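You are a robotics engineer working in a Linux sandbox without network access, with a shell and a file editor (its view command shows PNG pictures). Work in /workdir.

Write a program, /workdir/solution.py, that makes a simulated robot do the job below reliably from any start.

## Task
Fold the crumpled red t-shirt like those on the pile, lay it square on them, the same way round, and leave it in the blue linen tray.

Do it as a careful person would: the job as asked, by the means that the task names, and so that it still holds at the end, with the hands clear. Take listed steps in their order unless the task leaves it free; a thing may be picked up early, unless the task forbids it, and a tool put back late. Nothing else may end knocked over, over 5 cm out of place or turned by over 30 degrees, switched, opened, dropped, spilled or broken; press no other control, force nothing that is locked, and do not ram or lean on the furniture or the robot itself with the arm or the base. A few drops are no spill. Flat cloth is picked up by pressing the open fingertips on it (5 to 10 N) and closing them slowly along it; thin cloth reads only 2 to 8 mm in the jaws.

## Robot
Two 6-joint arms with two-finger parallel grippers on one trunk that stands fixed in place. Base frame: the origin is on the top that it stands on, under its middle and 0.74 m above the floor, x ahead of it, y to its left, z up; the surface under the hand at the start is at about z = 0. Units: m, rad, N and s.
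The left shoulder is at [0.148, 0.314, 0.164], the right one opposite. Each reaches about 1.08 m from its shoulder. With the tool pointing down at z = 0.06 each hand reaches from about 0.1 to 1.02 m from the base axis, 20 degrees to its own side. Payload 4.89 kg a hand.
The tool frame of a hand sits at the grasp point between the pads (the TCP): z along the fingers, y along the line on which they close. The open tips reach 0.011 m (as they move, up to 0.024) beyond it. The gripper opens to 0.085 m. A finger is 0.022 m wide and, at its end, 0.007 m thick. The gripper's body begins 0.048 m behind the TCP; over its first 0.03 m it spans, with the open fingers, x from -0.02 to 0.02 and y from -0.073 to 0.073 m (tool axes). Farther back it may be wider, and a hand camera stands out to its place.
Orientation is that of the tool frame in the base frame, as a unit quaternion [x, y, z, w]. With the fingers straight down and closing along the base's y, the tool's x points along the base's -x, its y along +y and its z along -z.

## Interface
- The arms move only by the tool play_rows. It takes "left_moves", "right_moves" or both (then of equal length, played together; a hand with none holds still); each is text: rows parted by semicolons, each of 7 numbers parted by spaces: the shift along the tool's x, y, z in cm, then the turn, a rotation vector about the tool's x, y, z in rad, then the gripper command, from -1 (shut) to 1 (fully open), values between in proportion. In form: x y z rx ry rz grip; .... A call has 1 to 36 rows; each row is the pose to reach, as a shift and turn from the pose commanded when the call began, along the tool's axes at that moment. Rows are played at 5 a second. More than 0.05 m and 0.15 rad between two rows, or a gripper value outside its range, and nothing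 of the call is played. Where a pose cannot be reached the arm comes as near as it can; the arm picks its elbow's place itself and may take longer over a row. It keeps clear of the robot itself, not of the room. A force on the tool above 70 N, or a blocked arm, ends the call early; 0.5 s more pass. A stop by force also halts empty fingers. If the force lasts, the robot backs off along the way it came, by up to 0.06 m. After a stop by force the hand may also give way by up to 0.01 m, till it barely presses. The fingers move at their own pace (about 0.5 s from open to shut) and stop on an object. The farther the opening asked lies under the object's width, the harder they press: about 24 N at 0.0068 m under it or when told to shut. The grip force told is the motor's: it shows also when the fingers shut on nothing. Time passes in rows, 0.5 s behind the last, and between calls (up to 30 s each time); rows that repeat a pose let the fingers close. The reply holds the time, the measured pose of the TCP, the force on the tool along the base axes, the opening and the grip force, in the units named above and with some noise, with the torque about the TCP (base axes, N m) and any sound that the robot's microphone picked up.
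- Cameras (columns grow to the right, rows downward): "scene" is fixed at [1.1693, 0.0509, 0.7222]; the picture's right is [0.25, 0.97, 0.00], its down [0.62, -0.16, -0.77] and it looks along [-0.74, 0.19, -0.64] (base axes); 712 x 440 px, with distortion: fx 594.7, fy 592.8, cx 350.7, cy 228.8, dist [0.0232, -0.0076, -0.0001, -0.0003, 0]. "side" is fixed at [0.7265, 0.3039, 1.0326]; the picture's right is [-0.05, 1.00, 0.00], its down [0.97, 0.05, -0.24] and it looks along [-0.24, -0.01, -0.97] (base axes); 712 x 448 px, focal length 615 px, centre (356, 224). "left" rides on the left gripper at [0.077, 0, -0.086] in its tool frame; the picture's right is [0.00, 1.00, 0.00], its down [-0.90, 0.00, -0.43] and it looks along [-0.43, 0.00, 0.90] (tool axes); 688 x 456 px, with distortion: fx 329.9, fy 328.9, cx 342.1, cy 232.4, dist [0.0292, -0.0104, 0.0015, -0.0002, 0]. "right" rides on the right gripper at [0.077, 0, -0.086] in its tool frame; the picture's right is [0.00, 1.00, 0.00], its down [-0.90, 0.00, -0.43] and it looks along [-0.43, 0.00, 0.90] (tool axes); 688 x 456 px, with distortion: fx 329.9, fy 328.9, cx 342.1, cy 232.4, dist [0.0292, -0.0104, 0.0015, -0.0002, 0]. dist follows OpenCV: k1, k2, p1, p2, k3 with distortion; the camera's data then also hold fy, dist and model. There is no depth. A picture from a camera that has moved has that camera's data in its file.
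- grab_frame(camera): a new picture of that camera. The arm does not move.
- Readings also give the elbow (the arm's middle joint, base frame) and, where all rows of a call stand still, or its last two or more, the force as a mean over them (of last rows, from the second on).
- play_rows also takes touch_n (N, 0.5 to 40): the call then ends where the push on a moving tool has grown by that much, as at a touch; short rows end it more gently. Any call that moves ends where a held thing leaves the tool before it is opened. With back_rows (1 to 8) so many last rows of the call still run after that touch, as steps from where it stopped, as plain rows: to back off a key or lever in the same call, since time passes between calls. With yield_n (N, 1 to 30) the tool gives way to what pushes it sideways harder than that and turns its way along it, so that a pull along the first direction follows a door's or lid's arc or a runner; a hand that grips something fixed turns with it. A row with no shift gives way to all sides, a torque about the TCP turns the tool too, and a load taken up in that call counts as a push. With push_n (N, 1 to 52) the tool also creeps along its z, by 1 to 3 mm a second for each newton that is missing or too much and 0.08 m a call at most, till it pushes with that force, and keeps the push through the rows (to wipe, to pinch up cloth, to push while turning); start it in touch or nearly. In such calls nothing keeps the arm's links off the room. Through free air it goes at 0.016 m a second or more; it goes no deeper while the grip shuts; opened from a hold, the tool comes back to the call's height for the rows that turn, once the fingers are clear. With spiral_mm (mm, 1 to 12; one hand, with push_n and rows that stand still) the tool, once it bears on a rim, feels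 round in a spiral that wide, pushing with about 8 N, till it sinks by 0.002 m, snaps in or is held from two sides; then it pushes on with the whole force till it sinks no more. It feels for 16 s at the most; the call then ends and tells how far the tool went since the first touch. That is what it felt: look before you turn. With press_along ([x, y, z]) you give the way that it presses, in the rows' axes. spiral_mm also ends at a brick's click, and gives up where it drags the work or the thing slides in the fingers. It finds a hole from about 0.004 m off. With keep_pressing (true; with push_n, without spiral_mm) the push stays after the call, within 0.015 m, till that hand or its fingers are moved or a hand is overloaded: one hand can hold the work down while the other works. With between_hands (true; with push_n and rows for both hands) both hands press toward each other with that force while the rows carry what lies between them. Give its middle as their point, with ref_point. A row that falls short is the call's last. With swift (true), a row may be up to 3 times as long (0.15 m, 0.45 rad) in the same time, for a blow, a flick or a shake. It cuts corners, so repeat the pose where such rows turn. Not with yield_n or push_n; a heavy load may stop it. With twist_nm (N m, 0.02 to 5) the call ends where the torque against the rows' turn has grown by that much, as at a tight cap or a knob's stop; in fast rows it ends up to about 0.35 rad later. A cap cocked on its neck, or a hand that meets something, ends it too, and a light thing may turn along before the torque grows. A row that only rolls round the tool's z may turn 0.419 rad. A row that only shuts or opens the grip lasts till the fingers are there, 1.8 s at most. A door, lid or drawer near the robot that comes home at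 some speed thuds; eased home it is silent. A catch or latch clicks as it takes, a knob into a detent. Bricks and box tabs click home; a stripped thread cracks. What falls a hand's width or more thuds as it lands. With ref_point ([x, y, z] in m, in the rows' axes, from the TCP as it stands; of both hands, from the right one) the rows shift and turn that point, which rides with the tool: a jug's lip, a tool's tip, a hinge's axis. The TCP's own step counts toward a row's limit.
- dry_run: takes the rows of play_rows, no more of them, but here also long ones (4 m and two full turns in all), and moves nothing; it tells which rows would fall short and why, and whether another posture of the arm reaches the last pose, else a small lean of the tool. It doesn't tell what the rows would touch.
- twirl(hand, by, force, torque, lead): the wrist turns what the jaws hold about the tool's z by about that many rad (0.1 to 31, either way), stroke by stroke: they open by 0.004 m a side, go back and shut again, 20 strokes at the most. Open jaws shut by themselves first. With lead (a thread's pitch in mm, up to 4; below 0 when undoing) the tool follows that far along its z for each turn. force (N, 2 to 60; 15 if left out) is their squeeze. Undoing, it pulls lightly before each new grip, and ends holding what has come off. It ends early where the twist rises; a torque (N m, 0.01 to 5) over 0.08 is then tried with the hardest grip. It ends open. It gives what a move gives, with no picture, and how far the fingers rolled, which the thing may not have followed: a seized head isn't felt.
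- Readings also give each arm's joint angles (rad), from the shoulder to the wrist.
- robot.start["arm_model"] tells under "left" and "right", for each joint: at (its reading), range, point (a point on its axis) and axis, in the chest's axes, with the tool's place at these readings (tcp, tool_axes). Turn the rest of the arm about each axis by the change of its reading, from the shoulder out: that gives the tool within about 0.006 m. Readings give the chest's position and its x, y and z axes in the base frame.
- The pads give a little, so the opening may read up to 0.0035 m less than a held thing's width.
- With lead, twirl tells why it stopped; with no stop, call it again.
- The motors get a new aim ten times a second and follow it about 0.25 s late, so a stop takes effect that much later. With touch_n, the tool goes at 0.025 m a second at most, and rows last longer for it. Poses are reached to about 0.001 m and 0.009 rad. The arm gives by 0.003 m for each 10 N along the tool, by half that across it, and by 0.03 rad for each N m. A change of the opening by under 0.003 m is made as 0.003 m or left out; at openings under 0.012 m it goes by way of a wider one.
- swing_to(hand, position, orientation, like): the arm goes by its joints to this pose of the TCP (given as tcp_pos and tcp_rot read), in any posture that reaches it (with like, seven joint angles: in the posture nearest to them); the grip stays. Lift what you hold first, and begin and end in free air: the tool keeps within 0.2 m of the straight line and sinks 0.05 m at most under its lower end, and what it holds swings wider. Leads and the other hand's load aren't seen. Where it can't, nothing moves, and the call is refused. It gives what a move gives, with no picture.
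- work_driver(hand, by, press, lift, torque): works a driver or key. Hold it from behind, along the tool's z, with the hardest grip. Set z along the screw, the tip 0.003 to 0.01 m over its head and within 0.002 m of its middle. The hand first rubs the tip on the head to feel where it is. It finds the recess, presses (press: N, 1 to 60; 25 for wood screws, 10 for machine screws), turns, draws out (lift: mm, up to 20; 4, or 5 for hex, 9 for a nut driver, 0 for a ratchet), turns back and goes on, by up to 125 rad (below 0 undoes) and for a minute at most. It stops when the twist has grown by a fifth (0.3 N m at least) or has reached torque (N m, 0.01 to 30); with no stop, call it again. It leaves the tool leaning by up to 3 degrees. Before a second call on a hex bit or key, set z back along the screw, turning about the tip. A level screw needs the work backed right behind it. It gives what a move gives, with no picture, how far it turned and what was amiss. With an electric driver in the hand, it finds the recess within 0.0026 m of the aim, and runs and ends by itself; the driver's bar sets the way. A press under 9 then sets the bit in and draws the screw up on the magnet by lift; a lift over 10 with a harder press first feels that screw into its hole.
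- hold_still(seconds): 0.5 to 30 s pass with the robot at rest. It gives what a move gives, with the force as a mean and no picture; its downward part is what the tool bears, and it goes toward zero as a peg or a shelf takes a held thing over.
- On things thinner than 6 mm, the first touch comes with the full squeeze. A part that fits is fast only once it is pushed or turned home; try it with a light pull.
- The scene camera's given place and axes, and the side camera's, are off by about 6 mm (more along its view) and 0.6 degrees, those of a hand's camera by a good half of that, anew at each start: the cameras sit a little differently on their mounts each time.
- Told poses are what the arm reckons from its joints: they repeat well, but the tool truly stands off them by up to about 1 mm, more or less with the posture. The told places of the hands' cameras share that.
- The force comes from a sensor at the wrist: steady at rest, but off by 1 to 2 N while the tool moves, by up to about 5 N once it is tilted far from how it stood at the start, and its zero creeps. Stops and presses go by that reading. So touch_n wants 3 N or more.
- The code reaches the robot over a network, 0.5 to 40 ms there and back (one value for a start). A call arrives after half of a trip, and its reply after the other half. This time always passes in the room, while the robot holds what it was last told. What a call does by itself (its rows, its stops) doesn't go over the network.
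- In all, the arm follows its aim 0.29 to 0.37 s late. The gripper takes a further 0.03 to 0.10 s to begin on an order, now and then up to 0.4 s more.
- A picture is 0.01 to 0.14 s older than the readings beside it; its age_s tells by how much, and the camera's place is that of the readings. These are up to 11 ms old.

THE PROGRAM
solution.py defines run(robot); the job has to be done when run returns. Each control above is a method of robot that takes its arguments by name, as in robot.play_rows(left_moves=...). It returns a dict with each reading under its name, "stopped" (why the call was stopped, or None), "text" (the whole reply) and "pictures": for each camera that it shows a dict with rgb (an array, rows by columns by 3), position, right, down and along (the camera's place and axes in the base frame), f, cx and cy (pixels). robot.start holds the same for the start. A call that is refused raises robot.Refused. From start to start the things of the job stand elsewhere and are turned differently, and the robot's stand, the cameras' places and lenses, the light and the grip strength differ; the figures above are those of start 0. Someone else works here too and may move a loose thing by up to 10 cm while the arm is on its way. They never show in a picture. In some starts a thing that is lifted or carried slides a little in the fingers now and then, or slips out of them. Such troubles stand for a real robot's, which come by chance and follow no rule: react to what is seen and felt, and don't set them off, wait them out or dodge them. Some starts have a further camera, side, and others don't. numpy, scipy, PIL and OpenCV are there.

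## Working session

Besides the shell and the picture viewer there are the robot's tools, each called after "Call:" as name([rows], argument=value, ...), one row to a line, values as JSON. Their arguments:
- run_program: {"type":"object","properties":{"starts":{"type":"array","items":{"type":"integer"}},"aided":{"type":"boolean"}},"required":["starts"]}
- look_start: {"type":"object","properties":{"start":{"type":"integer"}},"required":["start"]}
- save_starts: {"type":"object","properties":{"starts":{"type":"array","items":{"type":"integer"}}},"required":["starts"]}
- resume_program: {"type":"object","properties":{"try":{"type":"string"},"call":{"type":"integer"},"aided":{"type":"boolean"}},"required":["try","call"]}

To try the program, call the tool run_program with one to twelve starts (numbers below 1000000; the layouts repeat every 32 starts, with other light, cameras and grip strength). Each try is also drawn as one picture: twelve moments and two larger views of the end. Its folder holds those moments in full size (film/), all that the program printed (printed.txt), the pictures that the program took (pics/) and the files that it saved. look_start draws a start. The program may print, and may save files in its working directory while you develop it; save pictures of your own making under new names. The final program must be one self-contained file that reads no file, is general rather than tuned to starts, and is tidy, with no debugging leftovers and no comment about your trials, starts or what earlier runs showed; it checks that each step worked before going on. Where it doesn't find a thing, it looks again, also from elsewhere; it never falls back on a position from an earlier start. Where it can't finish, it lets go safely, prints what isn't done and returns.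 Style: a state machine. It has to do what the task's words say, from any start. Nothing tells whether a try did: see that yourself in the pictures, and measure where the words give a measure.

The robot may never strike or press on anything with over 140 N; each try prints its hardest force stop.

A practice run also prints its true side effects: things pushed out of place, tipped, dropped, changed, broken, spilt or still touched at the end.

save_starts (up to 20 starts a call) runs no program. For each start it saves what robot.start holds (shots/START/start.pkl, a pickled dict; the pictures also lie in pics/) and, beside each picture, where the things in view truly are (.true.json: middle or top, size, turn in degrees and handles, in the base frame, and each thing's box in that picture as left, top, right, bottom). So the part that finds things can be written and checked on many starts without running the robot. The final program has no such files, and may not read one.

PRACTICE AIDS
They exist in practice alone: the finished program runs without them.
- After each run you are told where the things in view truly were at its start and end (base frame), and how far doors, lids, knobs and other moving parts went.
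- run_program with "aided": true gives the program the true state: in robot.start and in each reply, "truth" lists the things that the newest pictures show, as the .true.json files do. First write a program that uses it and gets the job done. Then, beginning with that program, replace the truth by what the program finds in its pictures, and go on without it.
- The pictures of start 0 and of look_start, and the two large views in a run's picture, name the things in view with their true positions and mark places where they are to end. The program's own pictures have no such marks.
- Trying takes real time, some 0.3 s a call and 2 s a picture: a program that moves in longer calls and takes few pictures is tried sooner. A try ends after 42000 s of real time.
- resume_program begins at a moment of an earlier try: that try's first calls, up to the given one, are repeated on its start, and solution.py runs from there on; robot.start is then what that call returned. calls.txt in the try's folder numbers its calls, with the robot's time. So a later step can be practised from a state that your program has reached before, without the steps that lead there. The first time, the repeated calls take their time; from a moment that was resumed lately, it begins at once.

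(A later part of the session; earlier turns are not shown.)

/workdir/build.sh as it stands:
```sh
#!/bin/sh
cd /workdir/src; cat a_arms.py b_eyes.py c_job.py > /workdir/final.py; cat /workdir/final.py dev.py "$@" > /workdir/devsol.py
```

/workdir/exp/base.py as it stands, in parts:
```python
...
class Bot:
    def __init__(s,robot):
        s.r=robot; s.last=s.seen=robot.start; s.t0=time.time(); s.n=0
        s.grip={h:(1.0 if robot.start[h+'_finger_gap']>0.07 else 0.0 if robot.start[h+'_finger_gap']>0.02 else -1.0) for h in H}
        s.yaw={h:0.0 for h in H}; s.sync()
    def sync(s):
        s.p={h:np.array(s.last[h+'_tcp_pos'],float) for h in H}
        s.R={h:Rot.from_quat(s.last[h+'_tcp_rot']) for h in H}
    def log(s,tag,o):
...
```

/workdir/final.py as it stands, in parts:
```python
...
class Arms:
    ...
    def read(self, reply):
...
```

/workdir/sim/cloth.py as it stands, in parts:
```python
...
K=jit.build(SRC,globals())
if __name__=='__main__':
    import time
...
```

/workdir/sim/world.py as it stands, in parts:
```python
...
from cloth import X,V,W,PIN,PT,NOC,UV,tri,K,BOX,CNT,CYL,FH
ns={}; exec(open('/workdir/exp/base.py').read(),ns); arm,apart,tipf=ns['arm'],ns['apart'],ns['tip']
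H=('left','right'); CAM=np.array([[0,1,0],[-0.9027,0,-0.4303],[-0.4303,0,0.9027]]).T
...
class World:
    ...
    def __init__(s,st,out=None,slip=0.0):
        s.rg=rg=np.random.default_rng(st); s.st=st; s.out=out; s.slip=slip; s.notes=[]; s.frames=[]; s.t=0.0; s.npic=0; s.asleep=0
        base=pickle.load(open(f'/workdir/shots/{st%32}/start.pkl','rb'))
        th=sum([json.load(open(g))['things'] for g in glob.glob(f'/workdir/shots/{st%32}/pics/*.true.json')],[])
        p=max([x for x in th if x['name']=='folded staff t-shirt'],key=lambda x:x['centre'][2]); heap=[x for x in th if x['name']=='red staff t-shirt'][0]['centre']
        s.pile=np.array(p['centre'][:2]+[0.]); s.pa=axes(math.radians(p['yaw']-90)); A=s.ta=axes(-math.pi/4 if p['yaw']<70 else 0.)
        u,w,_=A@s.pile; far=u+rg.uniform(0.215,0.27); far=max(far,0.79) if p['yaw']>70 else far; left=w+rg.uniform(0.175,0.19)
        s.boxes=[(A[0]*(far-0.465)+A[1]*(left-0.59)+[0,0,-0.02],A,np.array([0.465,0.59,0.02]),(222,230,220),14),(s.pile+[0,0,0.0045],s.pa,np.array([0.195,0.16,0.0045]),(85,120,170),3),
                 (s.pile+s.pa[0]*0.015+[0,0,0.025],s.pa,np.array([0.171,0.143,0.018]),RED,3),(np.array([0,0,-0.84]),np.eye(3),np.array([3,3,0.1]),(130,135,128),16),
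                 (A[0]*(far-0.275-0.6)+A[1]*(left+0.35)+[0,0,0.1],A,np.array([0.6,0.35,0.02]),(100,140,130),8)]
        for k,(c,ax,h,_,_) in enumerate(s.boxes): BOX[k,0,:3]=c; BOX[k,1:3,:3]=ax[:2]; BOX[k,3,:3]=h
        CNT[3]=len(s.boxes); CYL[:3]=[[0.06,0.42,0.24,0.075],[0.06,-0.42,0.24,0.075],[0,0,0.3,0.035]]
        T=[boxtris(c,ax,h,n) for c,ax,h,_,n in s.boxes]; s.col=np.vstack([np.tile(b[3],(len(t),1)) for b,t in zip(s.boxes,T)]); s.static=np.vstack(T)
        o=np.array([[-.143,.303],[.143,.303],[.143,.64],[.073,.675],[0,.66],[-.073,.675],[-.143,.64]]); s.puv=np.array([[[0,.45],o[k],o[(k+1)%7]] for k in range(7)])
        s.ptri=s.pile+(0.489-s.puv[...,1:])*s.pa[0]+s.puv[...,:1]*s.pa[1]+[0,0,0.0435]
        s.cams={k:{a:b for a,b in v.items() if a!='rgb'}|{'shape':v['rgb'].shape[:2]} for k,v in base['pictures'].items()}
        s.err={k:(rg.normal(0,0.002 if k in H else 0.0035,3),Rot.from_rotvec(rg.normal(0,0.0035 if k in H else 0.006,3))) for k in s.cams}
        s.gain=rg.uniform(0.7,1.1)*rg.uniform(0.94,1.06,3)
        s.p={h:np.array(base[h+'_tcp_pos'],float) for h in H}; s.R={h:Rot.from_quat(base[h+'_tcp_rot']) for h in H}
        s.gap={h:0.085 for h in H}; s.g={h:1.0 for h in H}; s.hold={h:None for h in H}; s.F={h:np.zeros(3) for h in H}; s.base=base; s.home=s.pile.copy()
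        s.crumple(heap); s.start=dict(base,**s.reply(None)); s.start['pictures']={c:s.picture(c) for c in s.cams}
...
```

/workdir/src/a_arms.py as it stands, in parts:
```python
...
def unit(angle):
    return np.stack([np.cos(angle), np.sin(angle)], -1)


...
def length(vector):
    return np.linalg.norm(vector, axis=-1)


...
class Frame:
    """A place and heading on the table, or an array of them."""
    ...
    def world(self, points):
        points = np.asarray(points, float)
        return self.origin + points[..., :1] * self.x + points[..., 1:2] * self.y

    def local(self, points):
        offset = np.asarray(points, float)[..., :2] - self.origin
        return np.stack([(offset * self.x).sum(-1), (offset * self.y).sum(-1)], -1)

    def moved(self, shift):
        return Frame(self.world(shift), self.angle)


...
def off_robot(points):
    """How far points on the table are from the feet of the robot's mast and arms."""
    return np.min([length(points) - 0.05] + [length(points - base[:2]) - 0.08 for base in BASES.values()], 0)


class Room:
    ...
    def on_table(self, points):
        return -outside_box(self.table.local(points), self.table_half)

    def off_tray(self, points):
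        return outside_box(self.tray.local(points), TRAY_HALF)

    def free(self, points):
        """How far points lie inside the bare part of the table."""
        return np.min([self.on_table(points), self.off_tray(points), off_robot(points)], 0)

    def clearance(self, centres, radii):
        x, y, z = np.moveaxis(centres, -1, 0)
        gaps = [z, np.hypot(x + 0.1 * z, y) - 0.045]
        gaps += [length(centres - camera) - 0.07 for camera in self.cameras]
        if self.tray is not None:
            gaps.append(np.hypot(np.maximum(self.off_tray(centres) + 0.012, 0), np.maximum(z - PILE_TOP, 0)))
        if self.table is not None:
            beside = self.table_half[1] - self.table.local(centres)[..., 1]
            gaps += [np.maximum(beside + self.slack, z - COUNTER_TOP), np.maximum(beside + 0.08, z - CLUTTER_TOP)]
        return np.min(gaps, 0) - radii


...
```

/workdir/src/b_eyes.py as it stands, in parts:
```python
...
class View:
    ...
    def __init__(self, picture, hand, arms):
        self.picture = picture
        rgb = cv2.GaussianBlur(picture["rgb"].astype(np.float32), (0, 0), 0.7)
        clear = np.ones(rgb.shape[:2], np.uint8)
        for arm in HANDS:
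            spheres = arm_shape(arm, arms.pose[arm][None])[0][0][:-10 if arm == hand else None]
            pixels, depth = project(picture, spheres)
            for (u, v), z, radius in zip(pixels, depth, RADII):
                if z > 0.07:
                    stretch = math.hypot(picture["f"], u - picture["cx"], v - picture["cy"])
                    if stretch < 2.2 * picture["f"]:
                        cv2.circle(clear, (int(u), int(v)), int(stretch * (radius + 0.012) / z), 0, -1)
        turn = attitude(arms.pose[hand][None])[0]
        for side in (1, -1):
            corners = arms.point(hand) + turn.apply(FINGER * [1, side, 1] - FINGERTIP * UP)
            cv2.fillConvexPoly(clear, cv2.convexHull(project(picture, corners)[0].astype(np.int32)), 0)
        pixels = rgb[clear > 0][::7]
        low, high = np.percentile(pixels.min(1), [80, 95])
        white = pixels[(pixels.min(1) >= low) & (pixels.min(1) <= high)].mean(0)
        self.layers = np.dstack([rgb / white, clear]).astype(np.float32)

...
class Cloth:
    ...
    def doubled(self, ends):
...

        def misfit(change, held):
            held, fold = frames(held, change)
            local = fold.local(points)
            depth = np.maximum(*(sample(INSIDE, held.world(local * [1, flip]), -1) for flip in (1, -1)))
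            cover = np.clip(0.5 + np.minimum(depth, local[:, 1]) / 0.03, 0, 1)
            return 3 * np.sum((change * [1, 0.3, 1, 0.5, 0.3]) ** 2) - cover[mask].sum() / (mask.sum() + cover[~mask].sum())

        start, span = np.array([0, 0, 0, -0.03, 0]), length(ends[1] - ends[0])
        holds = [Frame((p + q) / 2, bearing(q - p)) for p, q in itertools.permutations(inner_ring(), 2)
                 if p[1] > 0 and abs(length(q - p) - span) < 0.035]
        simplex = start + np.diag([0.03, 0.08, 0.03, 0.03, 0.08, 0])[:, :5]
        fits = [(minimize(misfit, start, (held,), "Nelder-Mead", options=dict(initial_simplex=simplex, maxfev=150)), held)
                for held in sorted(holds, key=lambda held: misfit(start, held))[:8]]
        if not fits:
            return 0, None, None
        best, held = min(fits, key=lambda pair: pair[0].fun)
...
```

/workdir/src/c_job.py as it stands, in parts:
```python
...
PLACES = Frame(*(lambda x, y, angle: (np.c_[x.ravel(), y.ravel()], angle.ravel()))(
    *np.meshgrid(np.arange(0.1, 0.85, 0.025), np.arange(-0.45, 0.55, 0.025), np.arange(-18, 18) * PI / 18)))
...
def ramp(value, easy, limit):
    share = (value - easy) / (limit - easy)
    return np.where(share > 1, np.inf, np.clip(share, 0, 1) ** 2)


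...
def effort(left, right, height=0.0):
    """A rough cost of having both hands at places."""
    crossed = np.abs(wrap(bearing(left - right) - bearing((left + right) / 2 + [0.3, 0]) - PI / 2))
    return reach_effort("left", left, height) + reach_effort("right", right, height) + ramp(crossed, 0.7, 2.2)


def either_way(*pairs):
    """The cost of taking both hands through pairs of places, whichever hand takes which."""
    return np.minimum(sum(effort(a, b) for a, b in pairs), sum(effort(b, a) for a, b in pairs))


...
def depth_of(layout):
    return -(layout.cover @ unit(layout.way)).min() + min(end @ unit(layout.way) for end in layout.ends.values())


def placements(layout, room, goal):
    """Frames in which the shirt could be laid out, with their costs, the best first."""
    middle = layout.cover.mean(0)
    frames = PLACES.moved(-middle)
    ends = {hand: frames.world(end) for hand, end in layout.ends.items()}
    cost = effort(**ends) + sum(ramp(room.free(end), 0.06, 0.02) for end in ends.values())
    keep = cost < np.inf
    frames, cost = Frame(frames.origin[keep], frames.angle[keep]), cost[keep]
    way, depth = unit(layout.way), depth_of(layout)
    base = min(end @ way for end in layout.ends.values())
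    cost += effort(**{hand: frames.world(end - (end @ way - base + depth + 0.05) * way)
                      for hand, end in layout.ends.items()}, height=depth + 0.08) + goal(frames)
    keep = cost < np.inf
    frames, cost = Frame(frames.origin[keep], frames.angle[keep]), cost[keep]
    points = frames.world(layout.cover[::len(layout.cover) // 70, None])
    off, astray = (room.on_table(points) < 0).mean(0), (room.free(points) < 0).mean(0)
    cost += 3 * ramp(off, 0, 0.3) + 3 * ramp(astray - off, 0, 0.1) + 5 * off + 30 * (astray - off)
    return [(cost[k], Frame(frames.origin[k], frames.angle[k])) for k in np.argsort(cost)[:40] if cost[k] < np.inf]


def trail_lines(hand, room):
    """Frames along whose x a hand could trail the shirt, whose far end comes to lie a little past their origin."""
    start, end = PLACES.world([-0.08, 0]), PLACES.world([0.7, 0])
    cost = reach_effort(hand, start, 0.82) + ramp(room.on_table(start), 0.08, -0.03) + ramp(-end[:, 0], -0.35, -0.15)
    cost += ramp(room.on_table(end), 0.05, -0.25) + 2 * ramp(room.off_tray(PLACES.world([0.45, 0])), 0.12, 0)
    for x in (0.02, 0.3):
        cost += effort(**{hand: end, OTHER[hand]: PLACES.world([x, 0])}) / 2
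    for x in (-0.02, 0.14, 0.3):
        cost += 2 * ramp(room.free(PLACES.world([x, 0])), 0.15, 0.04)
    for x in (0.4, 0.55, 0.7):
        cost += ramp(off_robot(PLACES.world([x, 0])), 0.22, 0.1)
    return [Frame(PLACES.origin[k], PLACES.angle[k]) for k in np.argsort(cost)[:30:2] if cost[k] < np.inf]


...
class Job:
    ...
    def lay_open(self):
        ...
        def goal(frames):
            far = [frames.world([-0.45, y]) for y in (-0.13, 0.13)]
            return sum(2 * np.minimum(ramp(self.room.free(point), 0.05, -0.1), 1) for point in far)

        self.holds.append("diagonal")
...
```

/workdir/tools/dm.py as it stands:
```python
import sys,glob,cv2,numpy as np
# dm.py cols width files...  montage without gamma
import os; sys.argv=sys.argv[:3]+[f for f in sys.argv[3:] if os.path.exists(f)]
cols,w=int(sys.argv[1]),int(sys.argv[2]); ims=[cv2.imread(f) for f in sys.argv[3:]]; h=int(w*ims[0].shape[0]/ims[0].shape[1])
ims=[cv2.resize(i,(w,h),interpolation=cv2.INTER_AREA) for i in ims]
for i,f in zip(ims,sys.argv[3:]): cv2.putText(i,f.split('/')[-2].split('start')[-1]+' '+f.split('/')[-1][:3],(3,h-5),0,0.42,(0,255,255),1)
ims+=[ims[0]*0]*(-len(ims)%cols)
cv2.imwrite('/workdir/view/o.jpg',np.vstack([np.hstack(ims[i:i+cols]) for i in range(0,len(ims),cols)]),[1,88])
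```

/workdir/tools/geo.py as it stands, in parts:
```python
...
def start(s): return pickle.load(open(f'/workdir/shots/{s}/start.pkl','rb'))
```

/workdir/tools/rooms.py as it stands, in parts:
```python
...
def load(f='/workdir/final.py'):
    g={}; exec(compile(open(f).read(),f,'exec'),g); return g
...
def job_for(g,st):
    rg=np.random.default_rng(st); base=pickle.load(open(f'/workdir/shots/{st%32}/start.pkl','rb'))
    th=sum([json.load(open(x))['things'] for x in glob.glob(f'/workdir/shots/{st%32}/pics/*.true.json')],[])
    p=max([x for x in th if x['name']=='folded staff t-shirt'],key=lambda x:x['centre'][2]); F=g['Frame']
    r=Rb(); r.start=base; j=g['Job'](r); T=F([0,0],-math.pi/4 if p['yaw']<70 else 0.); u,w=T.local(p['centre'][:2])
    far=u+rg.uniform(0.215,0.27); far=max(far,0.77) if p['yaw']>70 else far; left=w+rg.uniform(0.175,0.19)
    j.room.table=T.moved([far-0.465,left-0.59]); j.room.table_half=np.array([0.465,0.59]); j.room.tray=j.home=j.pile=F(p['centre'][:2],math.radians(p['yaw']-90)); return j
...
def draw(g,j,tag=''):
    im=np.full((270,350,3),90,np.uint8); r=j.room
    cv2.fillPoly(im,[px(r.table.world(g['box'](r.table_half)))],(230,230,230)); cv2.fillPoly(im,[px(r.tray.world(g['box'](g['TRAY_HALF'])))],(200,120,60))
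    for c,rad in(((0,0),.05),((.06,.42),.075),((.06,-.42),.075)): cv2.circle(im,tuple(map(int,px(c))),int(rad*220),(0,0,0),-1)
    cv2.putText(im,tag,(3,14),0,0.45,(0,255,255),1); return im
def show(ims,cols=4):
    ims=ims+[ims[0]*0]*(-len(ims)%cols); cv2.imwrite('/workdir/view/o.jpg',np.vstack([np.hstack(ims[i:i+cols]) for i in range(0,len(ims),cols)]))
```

```bash
cd /workdir; cat > tools/replay.py <<'E'
import sys,pickle,numpy as np,math
from scipy.spatial.transform import Rotation as R
sys.path.insert(0,'/workdir/tools'); from rooms import load
np.set_printoptions(precision=3,suppress=True,linewidth=200)
H=('left','right')
class Stub:
    class Refused(Exception): pass
    def __init__(s,g,S,st,taut):
        s.g=g; s.taut=taut; s.start=pickle.load(open(f'/workdir/shots/{st%32}/start.pkl','rb')); s.calls=[]
        s.R={h:g['attitude'](S['pose'][h][None])[0] for h in H}; s.p={h:S['at'][3*k:3*k+3] for k,h in enumerate(H)}; s.gr={h:S['pose'][h][6] for h in H}; s.start.update(s.reply())
    def reply(s,stop=None):
        o=dict(stopped=stop,text='')
        for h in H: o[h+'_tcp_pos']=s.p[h].tolist(); o[h+'_tcp_rot']=s.R[h].as_quat().tolist(); o[h+'_finger_gap']=max(0.003,(s.gr[h]+1)*0.0425); o[h+'_force']=[0,0,0]
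        return o
    def play_rows(s,**k):
        P={};Q={}
        for h in H:
            if h+'_moves' in k:
                r=np.array([[float(x) for x in l.split()] for l in k[h+'_moves'].split(';')]); P[h]=s.p[h]+s.R[h].apply(r[:,:3]/100); Q[h]=s.R[h]*R.from_rotvec(r[:,3:6]); s.gr[h]=r[-1,6]
        n=-1; stop=None
        if 'touch_n' in k and len(P)==2:
            d=np.linalg.norm(P['left']-P['right'],axis=1)
            if d.max()>s.taut: n=int(np.argmax(d>s.taut)); stop='touch'
        s.calls.append((P,Q,k))
        for h in P: s.p[h]=P[h][n]; s.R[h]=Q[h][n]
        return s.reply(stop)
def restore(g,f,st,taut=9):
    S=pickle.load(open(f,'rb')); r=Stub(g,S,st,taut); job=g['Job'](r)
    F=lambda v:g['Frame'](*v[1:]) if isinstance(v,tuple) and v[:1]==('F',) else v
    job.__dict__.update({k:F(v) for k,v in S['job'].items()}); job.room.__dict__.update({k:F(v) for k,v in S['room'].items()})
    job.arms.pose=S['pose']; job.arms.holding=S['holding']; job.arms.read(r.start)
    if S['cloth']: job.cloth=g['Cloth'].__new__(g['Cloth']); job.cloth.__dict__.update(S['cloth']); job.cloth.evidence=1.0*job.cloth.mask-job.cloth.clear
    return job,r,S
if __name__=='__main__':
    g=load(); ns={}; exec(open('/workdir/exp/base.py').read(),ns)
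    job,r,S=restore(g,sys.argv[1],int(sys.argv[2]),float(sys.argv[3])); getattr(job,S['state'])()
    P,Q,k=r.calls[int(sys.argv[4])]; print([a for a in k if 'moves' not in a])
    for i in range(len(P['left'])):
        t={h:P[h][i]+Q[h][i].apply([0,0,0.022]) for h in H}; q={h:ns['arm'](h,P[h][i],Q[h][i])[2] for h in H}
        print(i+1,P['left'][i],P['right'][i],f"{np.linalg.norm(t['left']-t['right']):.3f}",' | '.join(' '.join(f'{v:5.2f}' for v in q[h].values()) for h in H))
    print(list(q['left']))
E
python3 tools/replay.py runs/007_start22/s071_spread.pkl 22 0.56 -2;python3 tools/replay.py runs/007_start1/s049_spread.pkl 1 0.555 -2
```

```text
['swift']
1 [0.43  0.254 0.658] [ 0.465 -0.311  0.659] 0.559 -0.12 -0.23  1.03  0.95 -1.60  0.31 | -0.08 -0.12  0.92  1.00  1.45  0.35
2 [0.38  0.211 0.658] [ 0.454 -0.343  0.659] 0.552  0.06 -0.30  1.10  0.97 -1.35  0.28 | -0.21 -0.16  0.94  1.00  1.26  0.33
3 [0.329 0.169 0.658] [ 0.443 -0.375  0.659] 0.549  0.29 -0.33  1.13  0.99 -1.06  0.27 | -0.34 -0.19  0.96  0.99  1.06  0.31
4 [0.279 0.126 0.658] [ 0.433 -0.407  0.659] 0.548  0.57 -0.32  1.13  1.00 -0.74  0.28 | -0.47 -0.21  0.96  0.98  0.86  0.30
5 [0.235 0.081 0.659] [ 0.423 -0.433  0.66 ] 0.540  0.74 -0.23  1.02  1.00 -0.50  0.31 | -0.50 -0.12  0.82  0.99  0.74  0.33
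6 [0.191 0.035 0.659] [ 0.413 -0.458  0.66 ] 0.534  0.86 -0.15  0.94  1.00 -0.29  0.34 | -0.50 -0.03  0.68  1.00  0.66  0.35
7 [ 0.147 -0.009  0.659] [ 0.4   -0.484  0.66 ] 0.531  0.96 -0.10  0.90  0.99 -0.10  0.36 | -0.58 -0.04  0.69  1.00  0.51  0.35
8 [ 0.103 -0.054  0.658] [ 0.386 -0.51   0.66 ] 0.531  1.05 -0.07  0.91  0.96  0.08  0.38 | -0.67 -0.06  0.70  1.00  0.35  0.34
9 [ 0.063 -0.104  0.653] [ 0.37  -0.528  0.678] 0.523  1.12  0.05  0.80  0.92  0.22  0.44 | -0.62 -0.07  0.69  0.99  0.32  0.32
10 [ 0.025 -0.154  0.647] [ 0.353 -0.546  0.698] 0.519  1.17  0.16  0.73  0.86  0.35  0.49 | -0.57 -0.13  0.75  0.94  0.28  0.30
11 [-0.016 -0.202  0.64 ] [ 0.336 -0.567  0.719] 0.519  1.23  0.16  0.86  0.80  0.54  0.51 | -0.66 -0.15  0.72  0.94  0.10  0.28
12 [-0.057 -0.249  0.633] [ 0.318 -0.589  0.74 ] 0.522  1.31  0.17  1.00  0.77  0.78  0.53 | -0.80 -0.14  0.64  0.96 -0.11  0.26
13 [-0.068 -0.261  0.632] [ 0.313 -0.595  0.745] 0.524  1.33  0.18  1.03  0.77  0.85  0.54 | -0.84 -0.13  0.62  0.97 -0.17  0.26
14 [-0.068 -0.261  0.632] [ 0.313 -0.595  0.745] 0.524  1.33  0.18  1.03  0.77  0.85  0.54 | -0.84 -0.13  0.62  0.97 -0.17  0.26
15 [-0.057 -0.249  0.597] [ 0.331 -0.578  0.708] 0.523  1.34  0.17  1.04  0.83  0.80  0.54 | -0.86 -0.10  0.63  0.99 -0.17  0.29
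16 [-0.043 -0.231  0.55 ] [ 0.356 -0.555  0.655] 0.523  1.36  0.15  1.09  0.90  0.78  0.54 | -0.85 -0.08  0.73  1.00 -0.17  0.33
17 [-0.027 -0.212  0.5  ] [ 0.383 -0.528  0.601] 0.523  1.32  0.07  1.32  0.90  0.77  0.52 | -0.71 -0.03  0.85  1.00 -0.06  0.39
18 [-0.011 -0.192  0.45 ] [ 0.409 -0.501  0.547] 0.523  1.28 -0.00  1.51  0.89  0.75  0.50 | -0.61 -0.04  1.02  1.00  0.01  0.42
19 [ 0.005 -0.173  0.4  ] [ 0.433 -0.472  0.493] 0.524  1.24 -0.05  1.69  0.89  0.73  0.48 | -0.52 -0.07  1.21  1.00  0.08  0.44
20 [ 0.038 -0.138  0.36 ] [ 0.47  -0.427  0.445] 0.523  1.17 -0.02  1.64  0.90  0.60  0.50 | -0.39 -0.04  1.31  1.00  0.19  0.47
21 [ 0.071 -0.104  0.32 ] [ 0.507 -0.383  0.396] 0.523  1.11  0.04  1.62  0.93  0.51  0.52 | -0.26 -0.01  1.41  1.00  0.30  0.50
22 [ 0.102 -0.068  0.28 ] [ 0.541 -0.336  0.349] 0.523  1.09  0.04  1.67  0.98  0.51  0.52 | -0.12 -0.02  1.56  1.00  0.44  0.50
23 [ 0.134 -0.031  0.239] [ 0.576 -0.291  0.301] 0.523  1.03  0.03  1.78  0.99  0.47  0.51 | -0.01  0.06  1.63  1.00  0.54  0.53
24 [0.167 0.009 0.198] [ 0.613 -0.247  0.252] 0.524  0.93 -0.01  1.93  0.99  0.38  0.48 |  0.07  0.19  1.60  1.00  0.61  0.58
25 [0.195 0.042 0.165] [ 0.644 -0.21   0.211] 0.524  0.83 -0.03  2.03  1.00  0.29  0.46 |  0.13  0.31  1.56  1.00  0.66  0.62
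26 [0.222 0.074 0.135] [ 0.673 -0.176  0.171] 0.523  0.74 -0.03  2.12  1.00  0.20  0.44 |  0.18  0.43  1.49  1.00  0.70  0.66
27 [0.248 0.106 0.105] [ 0.701 -0.142  0.132] 0.523  0.63 -0.02  2.20  1.00  0.11  0.43 |  0.22  0.56  1.41  1.00  0.74  0.70
28 [0.275 0.138 0.075] [ 0.73  -0.108  0.092] 0.524  0.53  0.01  2.26  1.00  0.02  0.42 |  0.25  0.68  1.30  1.00  0.77  0.74
29 [0.298 0.165 0.052] [ 0.753 -0.079  0.062] 0.523  0.44  0.05  2.30  1.00 -0.06  0.42 |  0.28  0.79  1.20  1.00  0.79  0.77
30 [0.316 0.183 0.04 ] [ 0.768 -0.059  0.046] 0.519  0.38  0.08  2.31  1.00 -0.12  0.42 |  0.30  0.86  1.11  1.00  0.81  0.79
31 [0.334 0.202 0.029] [ 0.783 -0.039  0.03 ] 0.516  0.32  0.11  2.32  1.00 -0.18  0.42 |  0.32  0.94  1.01  1.00  0.83  0.82
['q1', 'q2', 'q3', 's5', 'q6', 'r']
['swift']
1 [0.456 0.312 0.659] [ 0.433 -0.252  0.659] 0.560 -0.09 -0.14  0.93  1.00  1.46  0.34 | -0.06 -0.12  0.87  0.97 -0.87  0.34
2 [0.436 0.347 0.659] [ 0.383 -0.21   0.659] 0.554 -0.23 -0.20  0.97  1.00  1.27  0.31 |  0.10 -0.19  0.94  0.98 -0.66  0.32
3 [0.418 0.381 0.659] [ 0.332 -0.167  0.659] 0.550 -0.34 -0.17  0.89  1.00  1.10  0.31 |  0.29 -0.23  0.99  0.99 -0.42  0.30
4 [0.402 0.415 0.66 ] [ 0.282 -0.125  0.659] 0.548 -0.41 -0.09  0.75  1.00  0.97  0.33 |  0.52 -0.23  1.00  1.00 -0.14  0.30
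5 [0.382 0.446 0.66 ] [ 0.237 -0.082  0.659] 0.543 -0.51 -0.09  0.73  1.00  0.81  0.32 |  0.68 -0.15  0.89  1.00  0.07  0.33
6 [0.36  0.477 0.66 ] [ 0.193 -0.038  0.659] 0.537 -0.64 -0.13  0.76  1.00  0.62  0.31 |  0.76 -0.06  0.78  0.98  0.21  0.36
7 [0.339 0.508 0.66 ] [0.147 0.006 0.659] 0.533 -0.78 -0.16  0.79  1.00  0.43  0.29 |  0.89 -0.01  0.75  0.96  0.40  0.38
8 [0.317 0.539 0.66 ] [0.099 0.05  0.659] 0.531 -0.92 -0.18  0.80  1.00  0.23  0.28 |  1.07  0.05  0.71  0.97  0.64  0.41
9 [0.295 0.567 0.658] [0.056 0.093 0.666] 0.528 -1.06 -0.20  0.82  1.00  0.04  0.28 |  1.15  0.12  0.64  0.94  0.78  0.44
10 [0.273 0.594 0.654] [0.018 0.135 0.682] 0.523 -1.19 -0.22  0.85  1.00 -0.14  0.27 |  1.14  0.13  0.69  0.83  0.87  0.46
11 [0.25  0.62  0.649] [-0.025  0.176  0.699] 0.521 -1.31 -0.22  0.87  1.00 -0.31  0.28 |  1.22  0.07  0.89  0.78  1.10  0.46
12 [0.228 0.647 0.645] [-0.067  0.219  0.715] 0.521 -1.43 -0.22  0.89  1.00 -0.48  0.28 |  1.31  0.11  0.93  0.76  1.34  0.48
13 [0.205 0.674 0.641] [-0.108  0.264  0.733] 0.523 -1.53 -0.21  0.90  1.00 -0.63  0.29 |  1.36  0.26  0.76  0.69  1.52  0.53
14 [0.201 0.679 0.64 ] [-0.115  0.272  0.736] 0.524 -1.54 -0.21  0.90  1.00 -0.66  0.29 |  1.37  0.29  0.73  0.68  1.55  0.54
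15 [0.201 0.679 0.64 ] [-0.115  0.272  0.736] 0.524 -1.54 -0.21  0.90  1.00 -0.66  0.29 |  1.37  0.29  0.73  0.68  1.55  0.54
16 [0.218 0.669 0.6  ] [-0.092  0.256  0.695] 0.523 -1.41 -0.19  1.00  1.00 -0.50  0.33 |  1.32  0.28  0.73  0.67  1.37  0.55
17 [0.24  0.656 0.549] [-0.064  0.235  0.645] 0.523 -1.28 -0.15  1.11  0.99 -0.34  0.38 |  1.29  0.30  0.68  0.73  1.17  0.56
18 [0.261 0.643 0.498] [-0.039  0.214  0.595] 0.523 -1.19 -0.10  1.22  0.99 -0.21  0.42 |  1.33  0.32  0.65  0.88  1.12  0.57
19 [0.281 0.628 0.447] [-0.012  0.191  0.543] 0.523 -1.13 -0.10  1.37  1.00 -0.13  0.44 |  1.31  0.23  0.88  0.92  1.05  0.56
20 [0.301 0.611 0.398] [0.017 0.166 0.49 ] 0.524 -1.08 -0.12  1.52  1.00 -0.07  0.44 |  1.24  0.12  1.14  0.92  0.96  0.54
21 [0.339 0.579 0.357] [0.056 0.132 0.443] 0.523 -0.97 -0.11  1.62  1.00  0.04  0.45 |  1.26  0.09  1.25  0.99  0.95  0.53
22 [0.377 0.546 0.317] [0.097 0.097 0.395] 0.523 -0.85 -0.12  1.72  1.00  0.15  0.45 |  1.24  0.03  1.42  1.00  0.91  0.52
23 [0.414 0.51  0.278] [0.141 0.06  0.347] 0.523 -0.71 -0.17  1.85  0.99  0.31  0.43 |  1.13 -0.06  1.63  1.00  0.79  0.49
24 [0.452 0.476 0.238] [0.185 0.023 0.299] 0.523 -0.57 -0.13  1.93  0.99  0.46  0.44 |  1.00 -0.12  1.80  1.00  0.65  0.46
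25 [0.491 0.444 0.197] [ 0.229 -0.014  0.251] 0.524 -0.47 -0.02  1.95  0.99  0.58  0.47 |  0.87 -0.15  1.95  1.00  0.50  0.44
26 [0.524 0.416 0.165] [ 0.265 -0.045  0.21 ] 0.524 -0.39  0.08  1.94  0.98  0.66  0.50 |  0.75 -0.15  2.06  1.00  0.38  0.43
27 [0.556 0.389 0.135] [ 0.299 -0.073  0.17 ] 0.523 -0.31  0.18  1.91  0.98  0.74  0.53 |  0.64 -0.12  2.15  1.00  0.27  0.42
28 [0.588 0.363 0.104] [ 0.333 -0.102  0.131] 0.523 -0.25  0.29  1.87  0.98  0.81  0.56 |  0.54 -0.07  2.22  1.00  0.15  0.42
29 [0.619 0.336 0.074] [ 0.367 -0.13   0.092] 0.524 -0.19  0.39  1.81  0.97  0.87  0.59 |  0.44  0.01  2.27  1.00  0.05  0.42
30 [0.646 0.313 0.052] [ 0.396 -0.153  0.062] 0.523 -0.15  0.48  1.75  0.97  0.92  0.62 |  0.36  0.09  2.29  1.00 -0.04  0.43
31 [0.664 0.295 0.04 ] [ 0.416 -0.168  0.046] 0.519 -0.11  0.54  1.69  0.97  0.96  0.64 |  0.31  0.14  2.29  1.00 -0.09  0.44
32 [0.683 0.278 0.029] [ 0.436 -0.183  0.03 ] 0.516 -0.08  0.59  1.63  0.97  0.99  0.66 |  0.26  0.20  2.28  1.00 -0.14  0.44
['q1', 'q2', 'q3', 's5', 'q6', 'r']
```

```bash
cd /workdir; ls runs/007_start0/d* runs/007_start13/d* | tr '\n' ' '; rm -f view/o.jpg; python3 tools/dm.py 4 460 runs/007_start0/d0[3457]*.jpg runs/007_start13/d0[356]*.jpg runs/007_start22/d08*.jpg runs/007_start1/c015*.jpg runs/007_start1/c045*.jpg runs/007_start1/c102*.jpg runs/007_start1/d10*.jpg
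```

```text
runs/007_start0/d01_pile.jpg runs/007_start0/d02_table.jpg runs/007_start0/d03_pull_out.jpg runs/007_start0/d04_take_far_end.jpg runs/007_start0/d05_pull_out.jpg runs/007_start0/d06_take_far_end.jpg runs/007_start0/d07_spread.jpg runs/007_start0/d08_pull_out.jpg runs/007_start0/d09_take_far_end.jpg runs/007_start0/d10_take_far_end.jpg runs/007_start13/d01_pile.jpg runs/007_start13/d02_table.jpg runs/007_start13/d03_pull_out.jpg runs/007_start13/d04_take_far_end.jpg runs/007_start13/d05_take_far_end.jpg runs/007_start13/d06_pull_out.jpg runs/007_start13/d07_take_far_end.jpg runs/007_start13/d08_pull_out.jpg runs/007_start13/d09_take_far_end.jpg 
```

View /workdir/view/o.jpg

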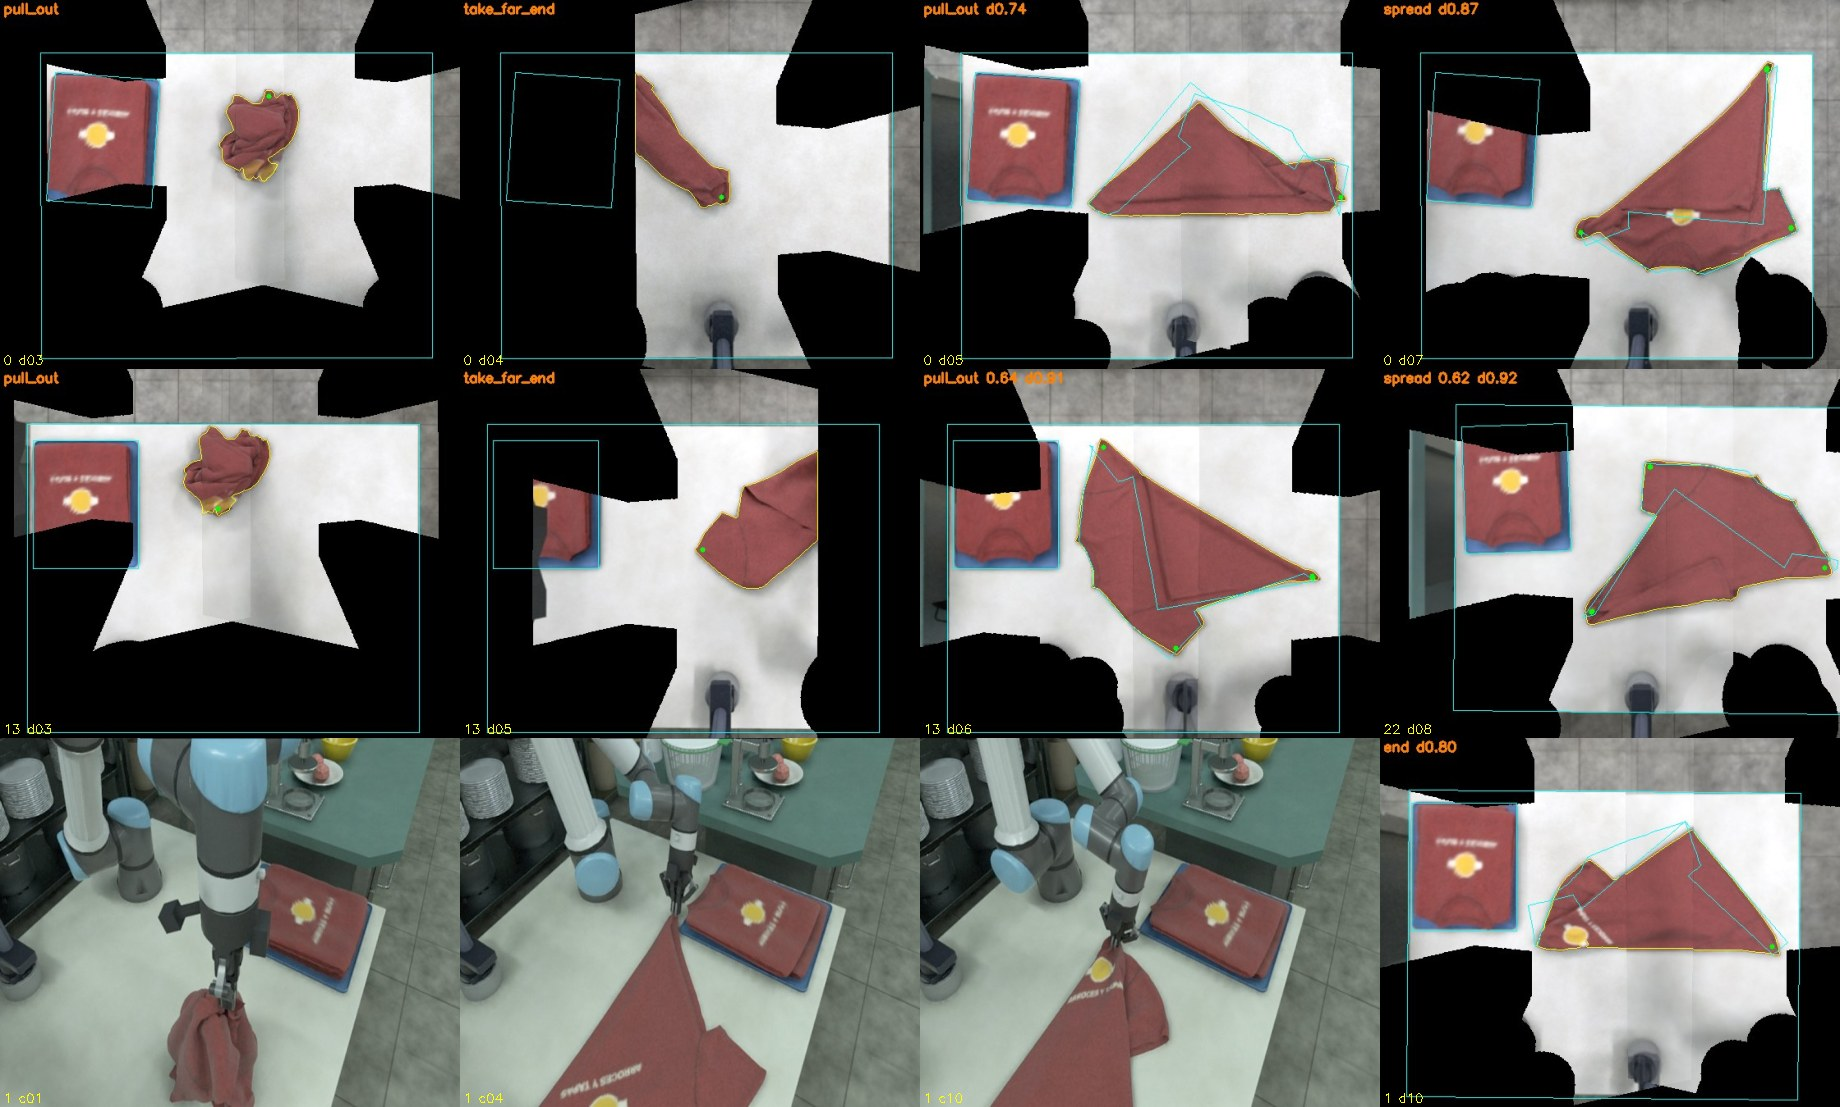

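```bash
cd /workdir; python3 - <<'E'
import re
p='src/c_job.py'; s=open(p).read()
a=s.index('def placements('); b=s.index('def trail_lines(')
s=s[:a]+'''def placements(layout, room, goal):
    """Frames in which the shirt could be laid out, with their costs, the best first."""
    def kept(frames, cost):
        return Frame(frames.origin[cost < np.inf], frames.angle[cost < np.inf]), cost[cost < np.inf]

    way, depth = unit(layout.way), depth_of(layout)
    base = min(end @ way for end in layout.ends.values())
    starts = {hand: end - (end @ way - base + depth + 0.05) * way for hand, end in layout.ends.items()}
    frames = PLACES.moved(-layout.cover.mean(0))
    cost = effort(**{hand: frames.world(end) for hand, end in layout.ends.items()})
    cost += effort(**{hand: frames.world(start) for hand, start in starts.items()}, height=depth + 0.08)
    frames, cost = kept(frames, cost)
    for end in layout.ends.values():
        cost += ramp(room.free(frames.world(end)), 0.06, 0.02)
        cost += ramp(room.off_tray(frames.world(end - 0.1 * way)), 0.06, 0.02)
    across = starts["left"] - starts["right"]
    spread = (layout.cover - starts["right"]) @ across / (across @ across)
    curtain = frames.world(starts["right"] + np.linspace(spread.min(), spread.max(), 9)[:, None, None] * across)
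    cost += 3 * ramp(off_robot(curtain).min(0), 0.16, 0.06) + ramp(room.off_counter(curtain).min(0), 0.15, 0.05)
    frames, cost = kept(frames, cost + goal(frames))
    points = frames.world(layout.cover[::len(layout.cover) // 70, None])
    off = (room.on_table(points) < 0).mean(0)
    cost += 3 * ramp(off, 0, 0.3) + 5 * off
    cost += 3 * ramp(room.off_tray(points).min(0), 0.04, -0.03) + 3 * ramp(off_robot(points).min(0), 0.04, -0.02)
    return [(cost[k], Frame(frames.origin[k], frames.angle[k])) for k in np.argsort(cost)[:40] if cost[k] < np.inf]


'''+s[b:]
s=s.replace('''    cost += ramp(room.on_table(end), 0.05, -0.25) + 2 * ramp(room.off_tray(PLACES.world([0.45, 0])), 0.12, 0)
''','''    cost += ramp(room.on_table(end), 0.05, -0.25) + 4 * ramp(room.off_tray(PLACES.world([0.47, 0])), 0.2, 0.04)
''')
s=s.replace('''            far = [frames.world([-0.45, y]) for y in (-0.13, 0.13)]
            return sum(2 * np.minimum(ramp(self.room.free(point), 0.05, -0.1), 1) for point in far)
''','''            sides = [(frames.world([0, y * self.span / 2]), frames.world([-0.45, y * 0.12])) for y in (-1, 1)]
            return sum(3 * np.minimum(ramp(self.room.free(far), 0.05, -0.05) + either_way((end, far)) / 2, 2)
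                       for end, far in sides)
''')
open(p,'w').write(s)
p='src/a_arms.py'; s=open(p).read()
s=s.replace('''    def free(self, points):''','''    def off_counter(self, points):
        """How far points are from the table's left edge, where a counter adjoins."""
        return self.table_half[1] - self.table.local(points)[..., 1]

    def free(self, points):''')
s=s.replace("beside = self.table_half[1] - self.table.local(centres)[..., 1]","beside = self.off_counter(centres)")
open(p,'w').write(s)
p='src/b_eyes.py'; s=open(p).read()
s=s.replace("start, span = np.array([0, 0, 0, -0.03, 0]), length(ends[1] - ends[0])","start, span = np.array([0, 0, 0, -0.03, 0]), min(length(ends[1] - ends[0]), 0.75)")
open(p,'w').write(s)
E
./build.sh; cat > tools/pl.py <<'E'
import sys; sys.path.insert(0,'/workdir/tools'); from replay import *; from rooms import *
g=load(); ims=[]
for st in map(int,sys.argv[1:]):
    j=job_for(g,st); docks=[j.home.moved([0,-s]) for s in np.arange(0,0.4,0.02)]; j.dock=next((d for d in docks if g['drape_effort'](d)<1),docks[-1])
    for nm,c in [('A hemL',{'left':('hem',-1),'right':('sleeve',-1)}),('A hemR',{'right':('hem',-1),'left':('sleeve',-1)}),('B hemL',{'left':('hem',1),'right':('sleeve',1)}),('B hemR',{'right':('hem',1),'left':('sleeve',1)}),('hem',{'left':('hem',1),'right':('hem',-1)}),('hem2',{'left':('hem',-1),'right':('hem',1)})]:
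        L=g['flat_layout'](c); f=g['placements'](L,j.room,j.folding_goal); col=(0,0,200)
        if not f: f=g['placements'](L,j.room,j.open_goal); col=(200,0,200)
        im=draw(g,j,f'{st} {nm} '+(f'{f[0][0]:.1f}' if f else '-'))
        cv2.polylines(im,[px(j.dock.world(g['box'](g['TRAY_HALF'])))],True,(200,120,60),1)
        if f:
            F=f[0][1]; cv2.polylines(im,[px(F.world(g['OUTLINE']))],True,col,2)
            for h,cc in(('left',(0,200,0)),('right',(0,140,255))):
                e=L.ends[h]; cv2.arrowedLine(im,tuple(map(int,px(F.world(e-g['unit'](L.way)*(g['depth_of'](L)+0.05))))),tuple(map(int,px(F.world(e)))),cc,1)
        ims.append(cv2.resize(im,None,fx=0.88,fy=0.88,interpolation=cv2.INTER_AREA))
show(ims,6)
E
rm -f view/o.jpg; python3 tools/pl.py 22 1 0 13
```

```text
(no output)
```

View /workdir/view/o.jpg

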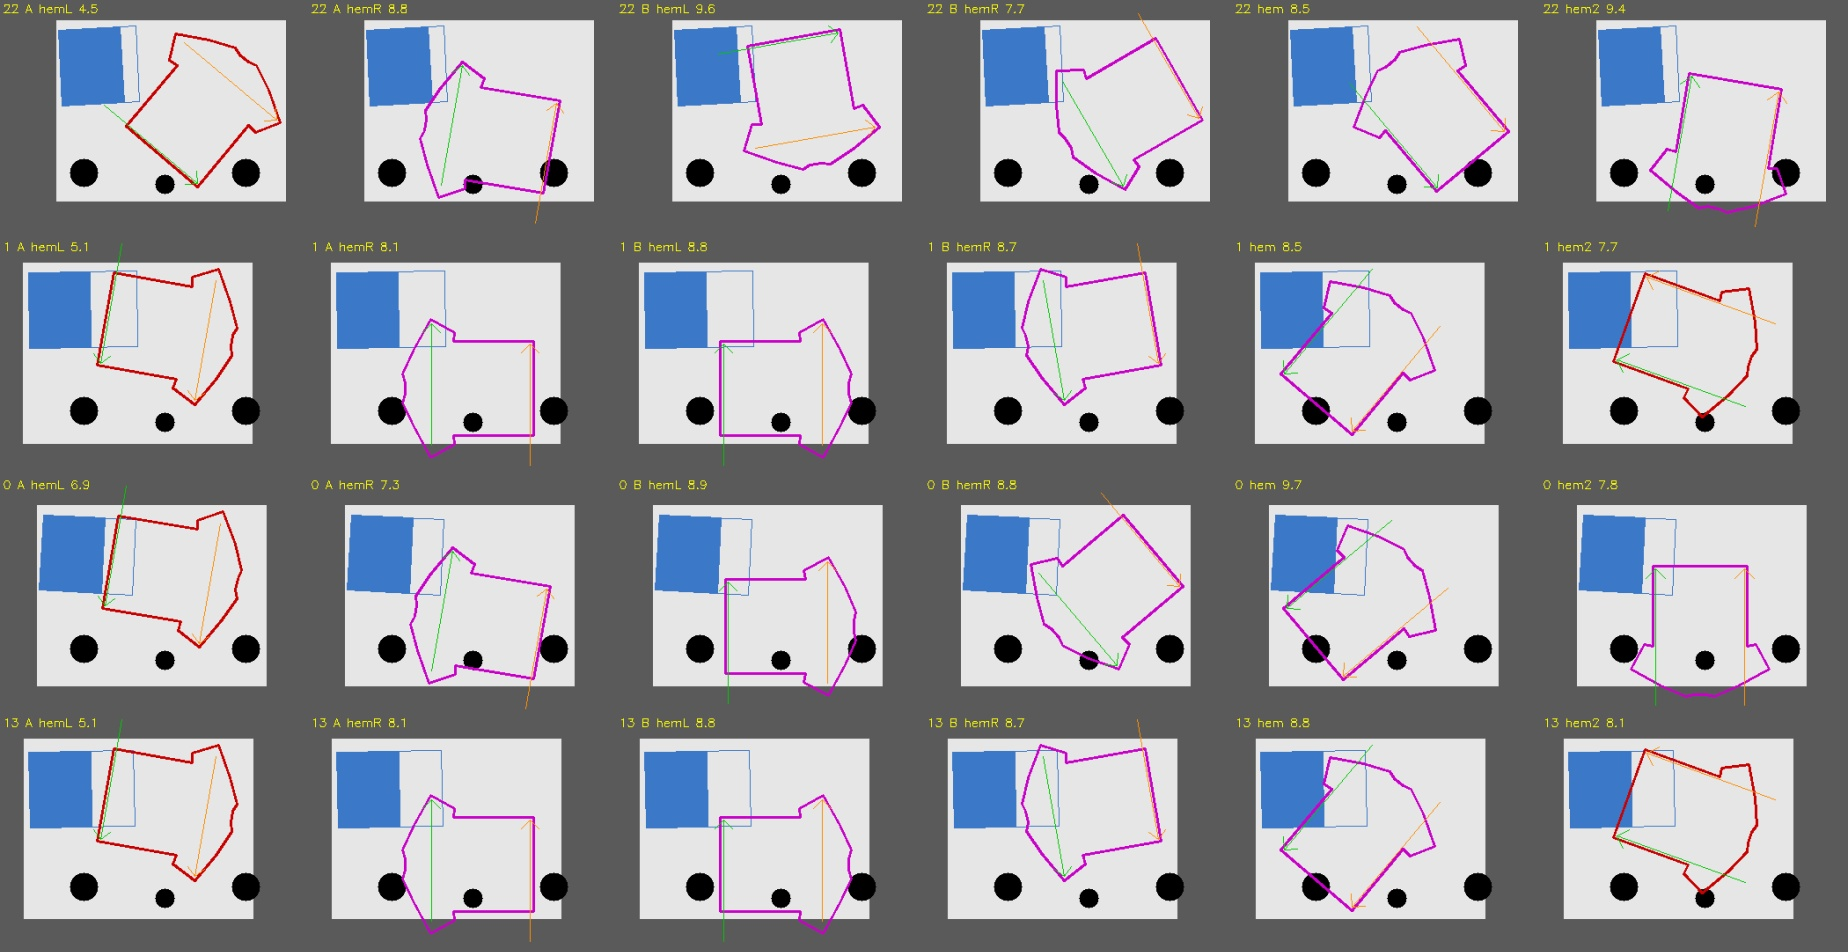

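```bash
cd /workdir; for s in 22 1 0 13; do grep -m1 "truth" runs/007_start$s/log.txt | cut -c1-220; grep -m1 "table" runs/007_start$s/log.txt; grep -m1 -B1 push_n runs/007_start$s/log.txt | cut -c1-120; done; python3 - <<'E'
import cv2,numpy as np
ims=[]
for s,c in ((22,None),(1,None),(0,None),(13,None)):
    im=cv2.imread(f'/workdir/runs/007_start{s}/d03_pull_out.jpg'); r=im.astype(int); m=(r[...,2]-r[...,1]>40)&(r[...,2]-r[...,0]>40); m[:,:190]=0; m[:25]=0
    y,x=np.argwhere(m).mean(0).astype(int); ims.append(cv2.resize(im[max(0,y-75):max(0,y-75)+150,x-75:x+75],None,fx=3,fy=3,interpolation=cv2.INTER_CUBIC))
cv2.imwrite('/workdir/view/o.jpg',np.hstack(ims))
E
ls runs/007_start22/pics | head -12
```

```text
    9s t=  2.0 #2     truth open 0.14 neck [0.519, -0.018, 0.002] own [[0.769, -0.045, 0.002], [0.688, -0.029, 0.002], [0.646, 0.054, 0.001], [0.732, -0.127, 0.001]] top 0.112
   20s t=  4.4 #5   table (0.393,-0.027,-0.5) [0.467, 0.598]
  144s t= 14.1 #12   play  | [0.559, -0.056, 0.03] F[0.3, -1.4, 10.8] g0.0432 | [0.399, -0.42, 0.446] F[-0.1, -0.1, 0.2]
  273s t= 16.7 #13   play push_n | [0.559, -0.056, 0.031] F[0.5, -0.9, 6.4] g0.0027 | [0.399, -0.42, 0.446] F[0.1, 0.1, 
    9s t=  2.0 #2     truth open 0.14 neck [0.451, 0.063, 0.002] own [[0.695, 0.002, 0.002], [0.617, 0.029, 0.002], [0.587, 0.117, 0.001], [0.648, -0.074, 0.001]] top 0.112
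   20s t=  4.5 #5   table (0.343,0.118,-0.6) [0.468, 0.595]
   92s t= 13.0 #12   play  | [0.679, -0.006, 0.027] F[-0.5, 0.2, 6.2] g0.0428 | [0.4, -0.42, 0.445] F[0.2, 0.0, 0.1] g0.
  366s t= 19.3 #13   play push_n | [0.68, -0.006, 0.029] F[-0.1, -0.6, 7.3] g0.0065 | [0.4, -0.42, 0.445] F[0.0, 0.2, 0.
   10s t=  2.4 #2     truth open 0.14 neck [0.439, 0.011, 0.002] own [[0.689, -0.015, 0.002], [0.608, 0.001, 0.002], [0.565, 0.084, 0.001], [0.653, -0.097, 0.001]] top 0.112
   22s t=  4.8 #5   table (0.347,0.078,0.1) [0.466, 0.596]
   89s t= 13.4 #12   play  | [0.68, -0.02, 0.026] F[0.3, 0.3, 1.8] g0.0427 | [0.399, -0.419, 0.445] F[0.2, -0.2, 0.1] g0
  347s t= 19.8 #13   play push_n | [0.681, -0.02, 0.027] F[-1.4, 0.6, 7.0] g0.0063 | [0.399, -0.419, 0.445] F[0.1, -0.2,
    8s t=  2.0 #2     truth open 0.14 neck [0.549, 0.149, 0.002] own [[0.786, 0.063, 0.002], [0.711, 0.098, 0.002], [0.69, 0.189, 0.001], [0.731, -0.008, 0.001]] top 0.112
   19s t=  4.2 #5   table (0.335,0.119,-0.0) [0.469, 0.597]
  101s t= 13.6 #12   play  | [0.547, 0.135, 0.027] F[-1.7, 0.9, 10.0] g0.0432 | [0.399, -0.419, 0.446] F[0.1, 0.5, 0.0] 
  243s t= 16.6 #13   play push_n | [0.546, 0.135, 0.03] F[-0.4, 0.1, 7.0] g0.005 | [0.399, -0.419, 0.446] F[0.1, 0.4, 0.
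000_left.json
000_left.png
000_right.json
000_right.png
000_scene.json
000_scene.png
000_side.json
000_side.png
002_left.json
002_left.png
003_right.json
003_right.png
```

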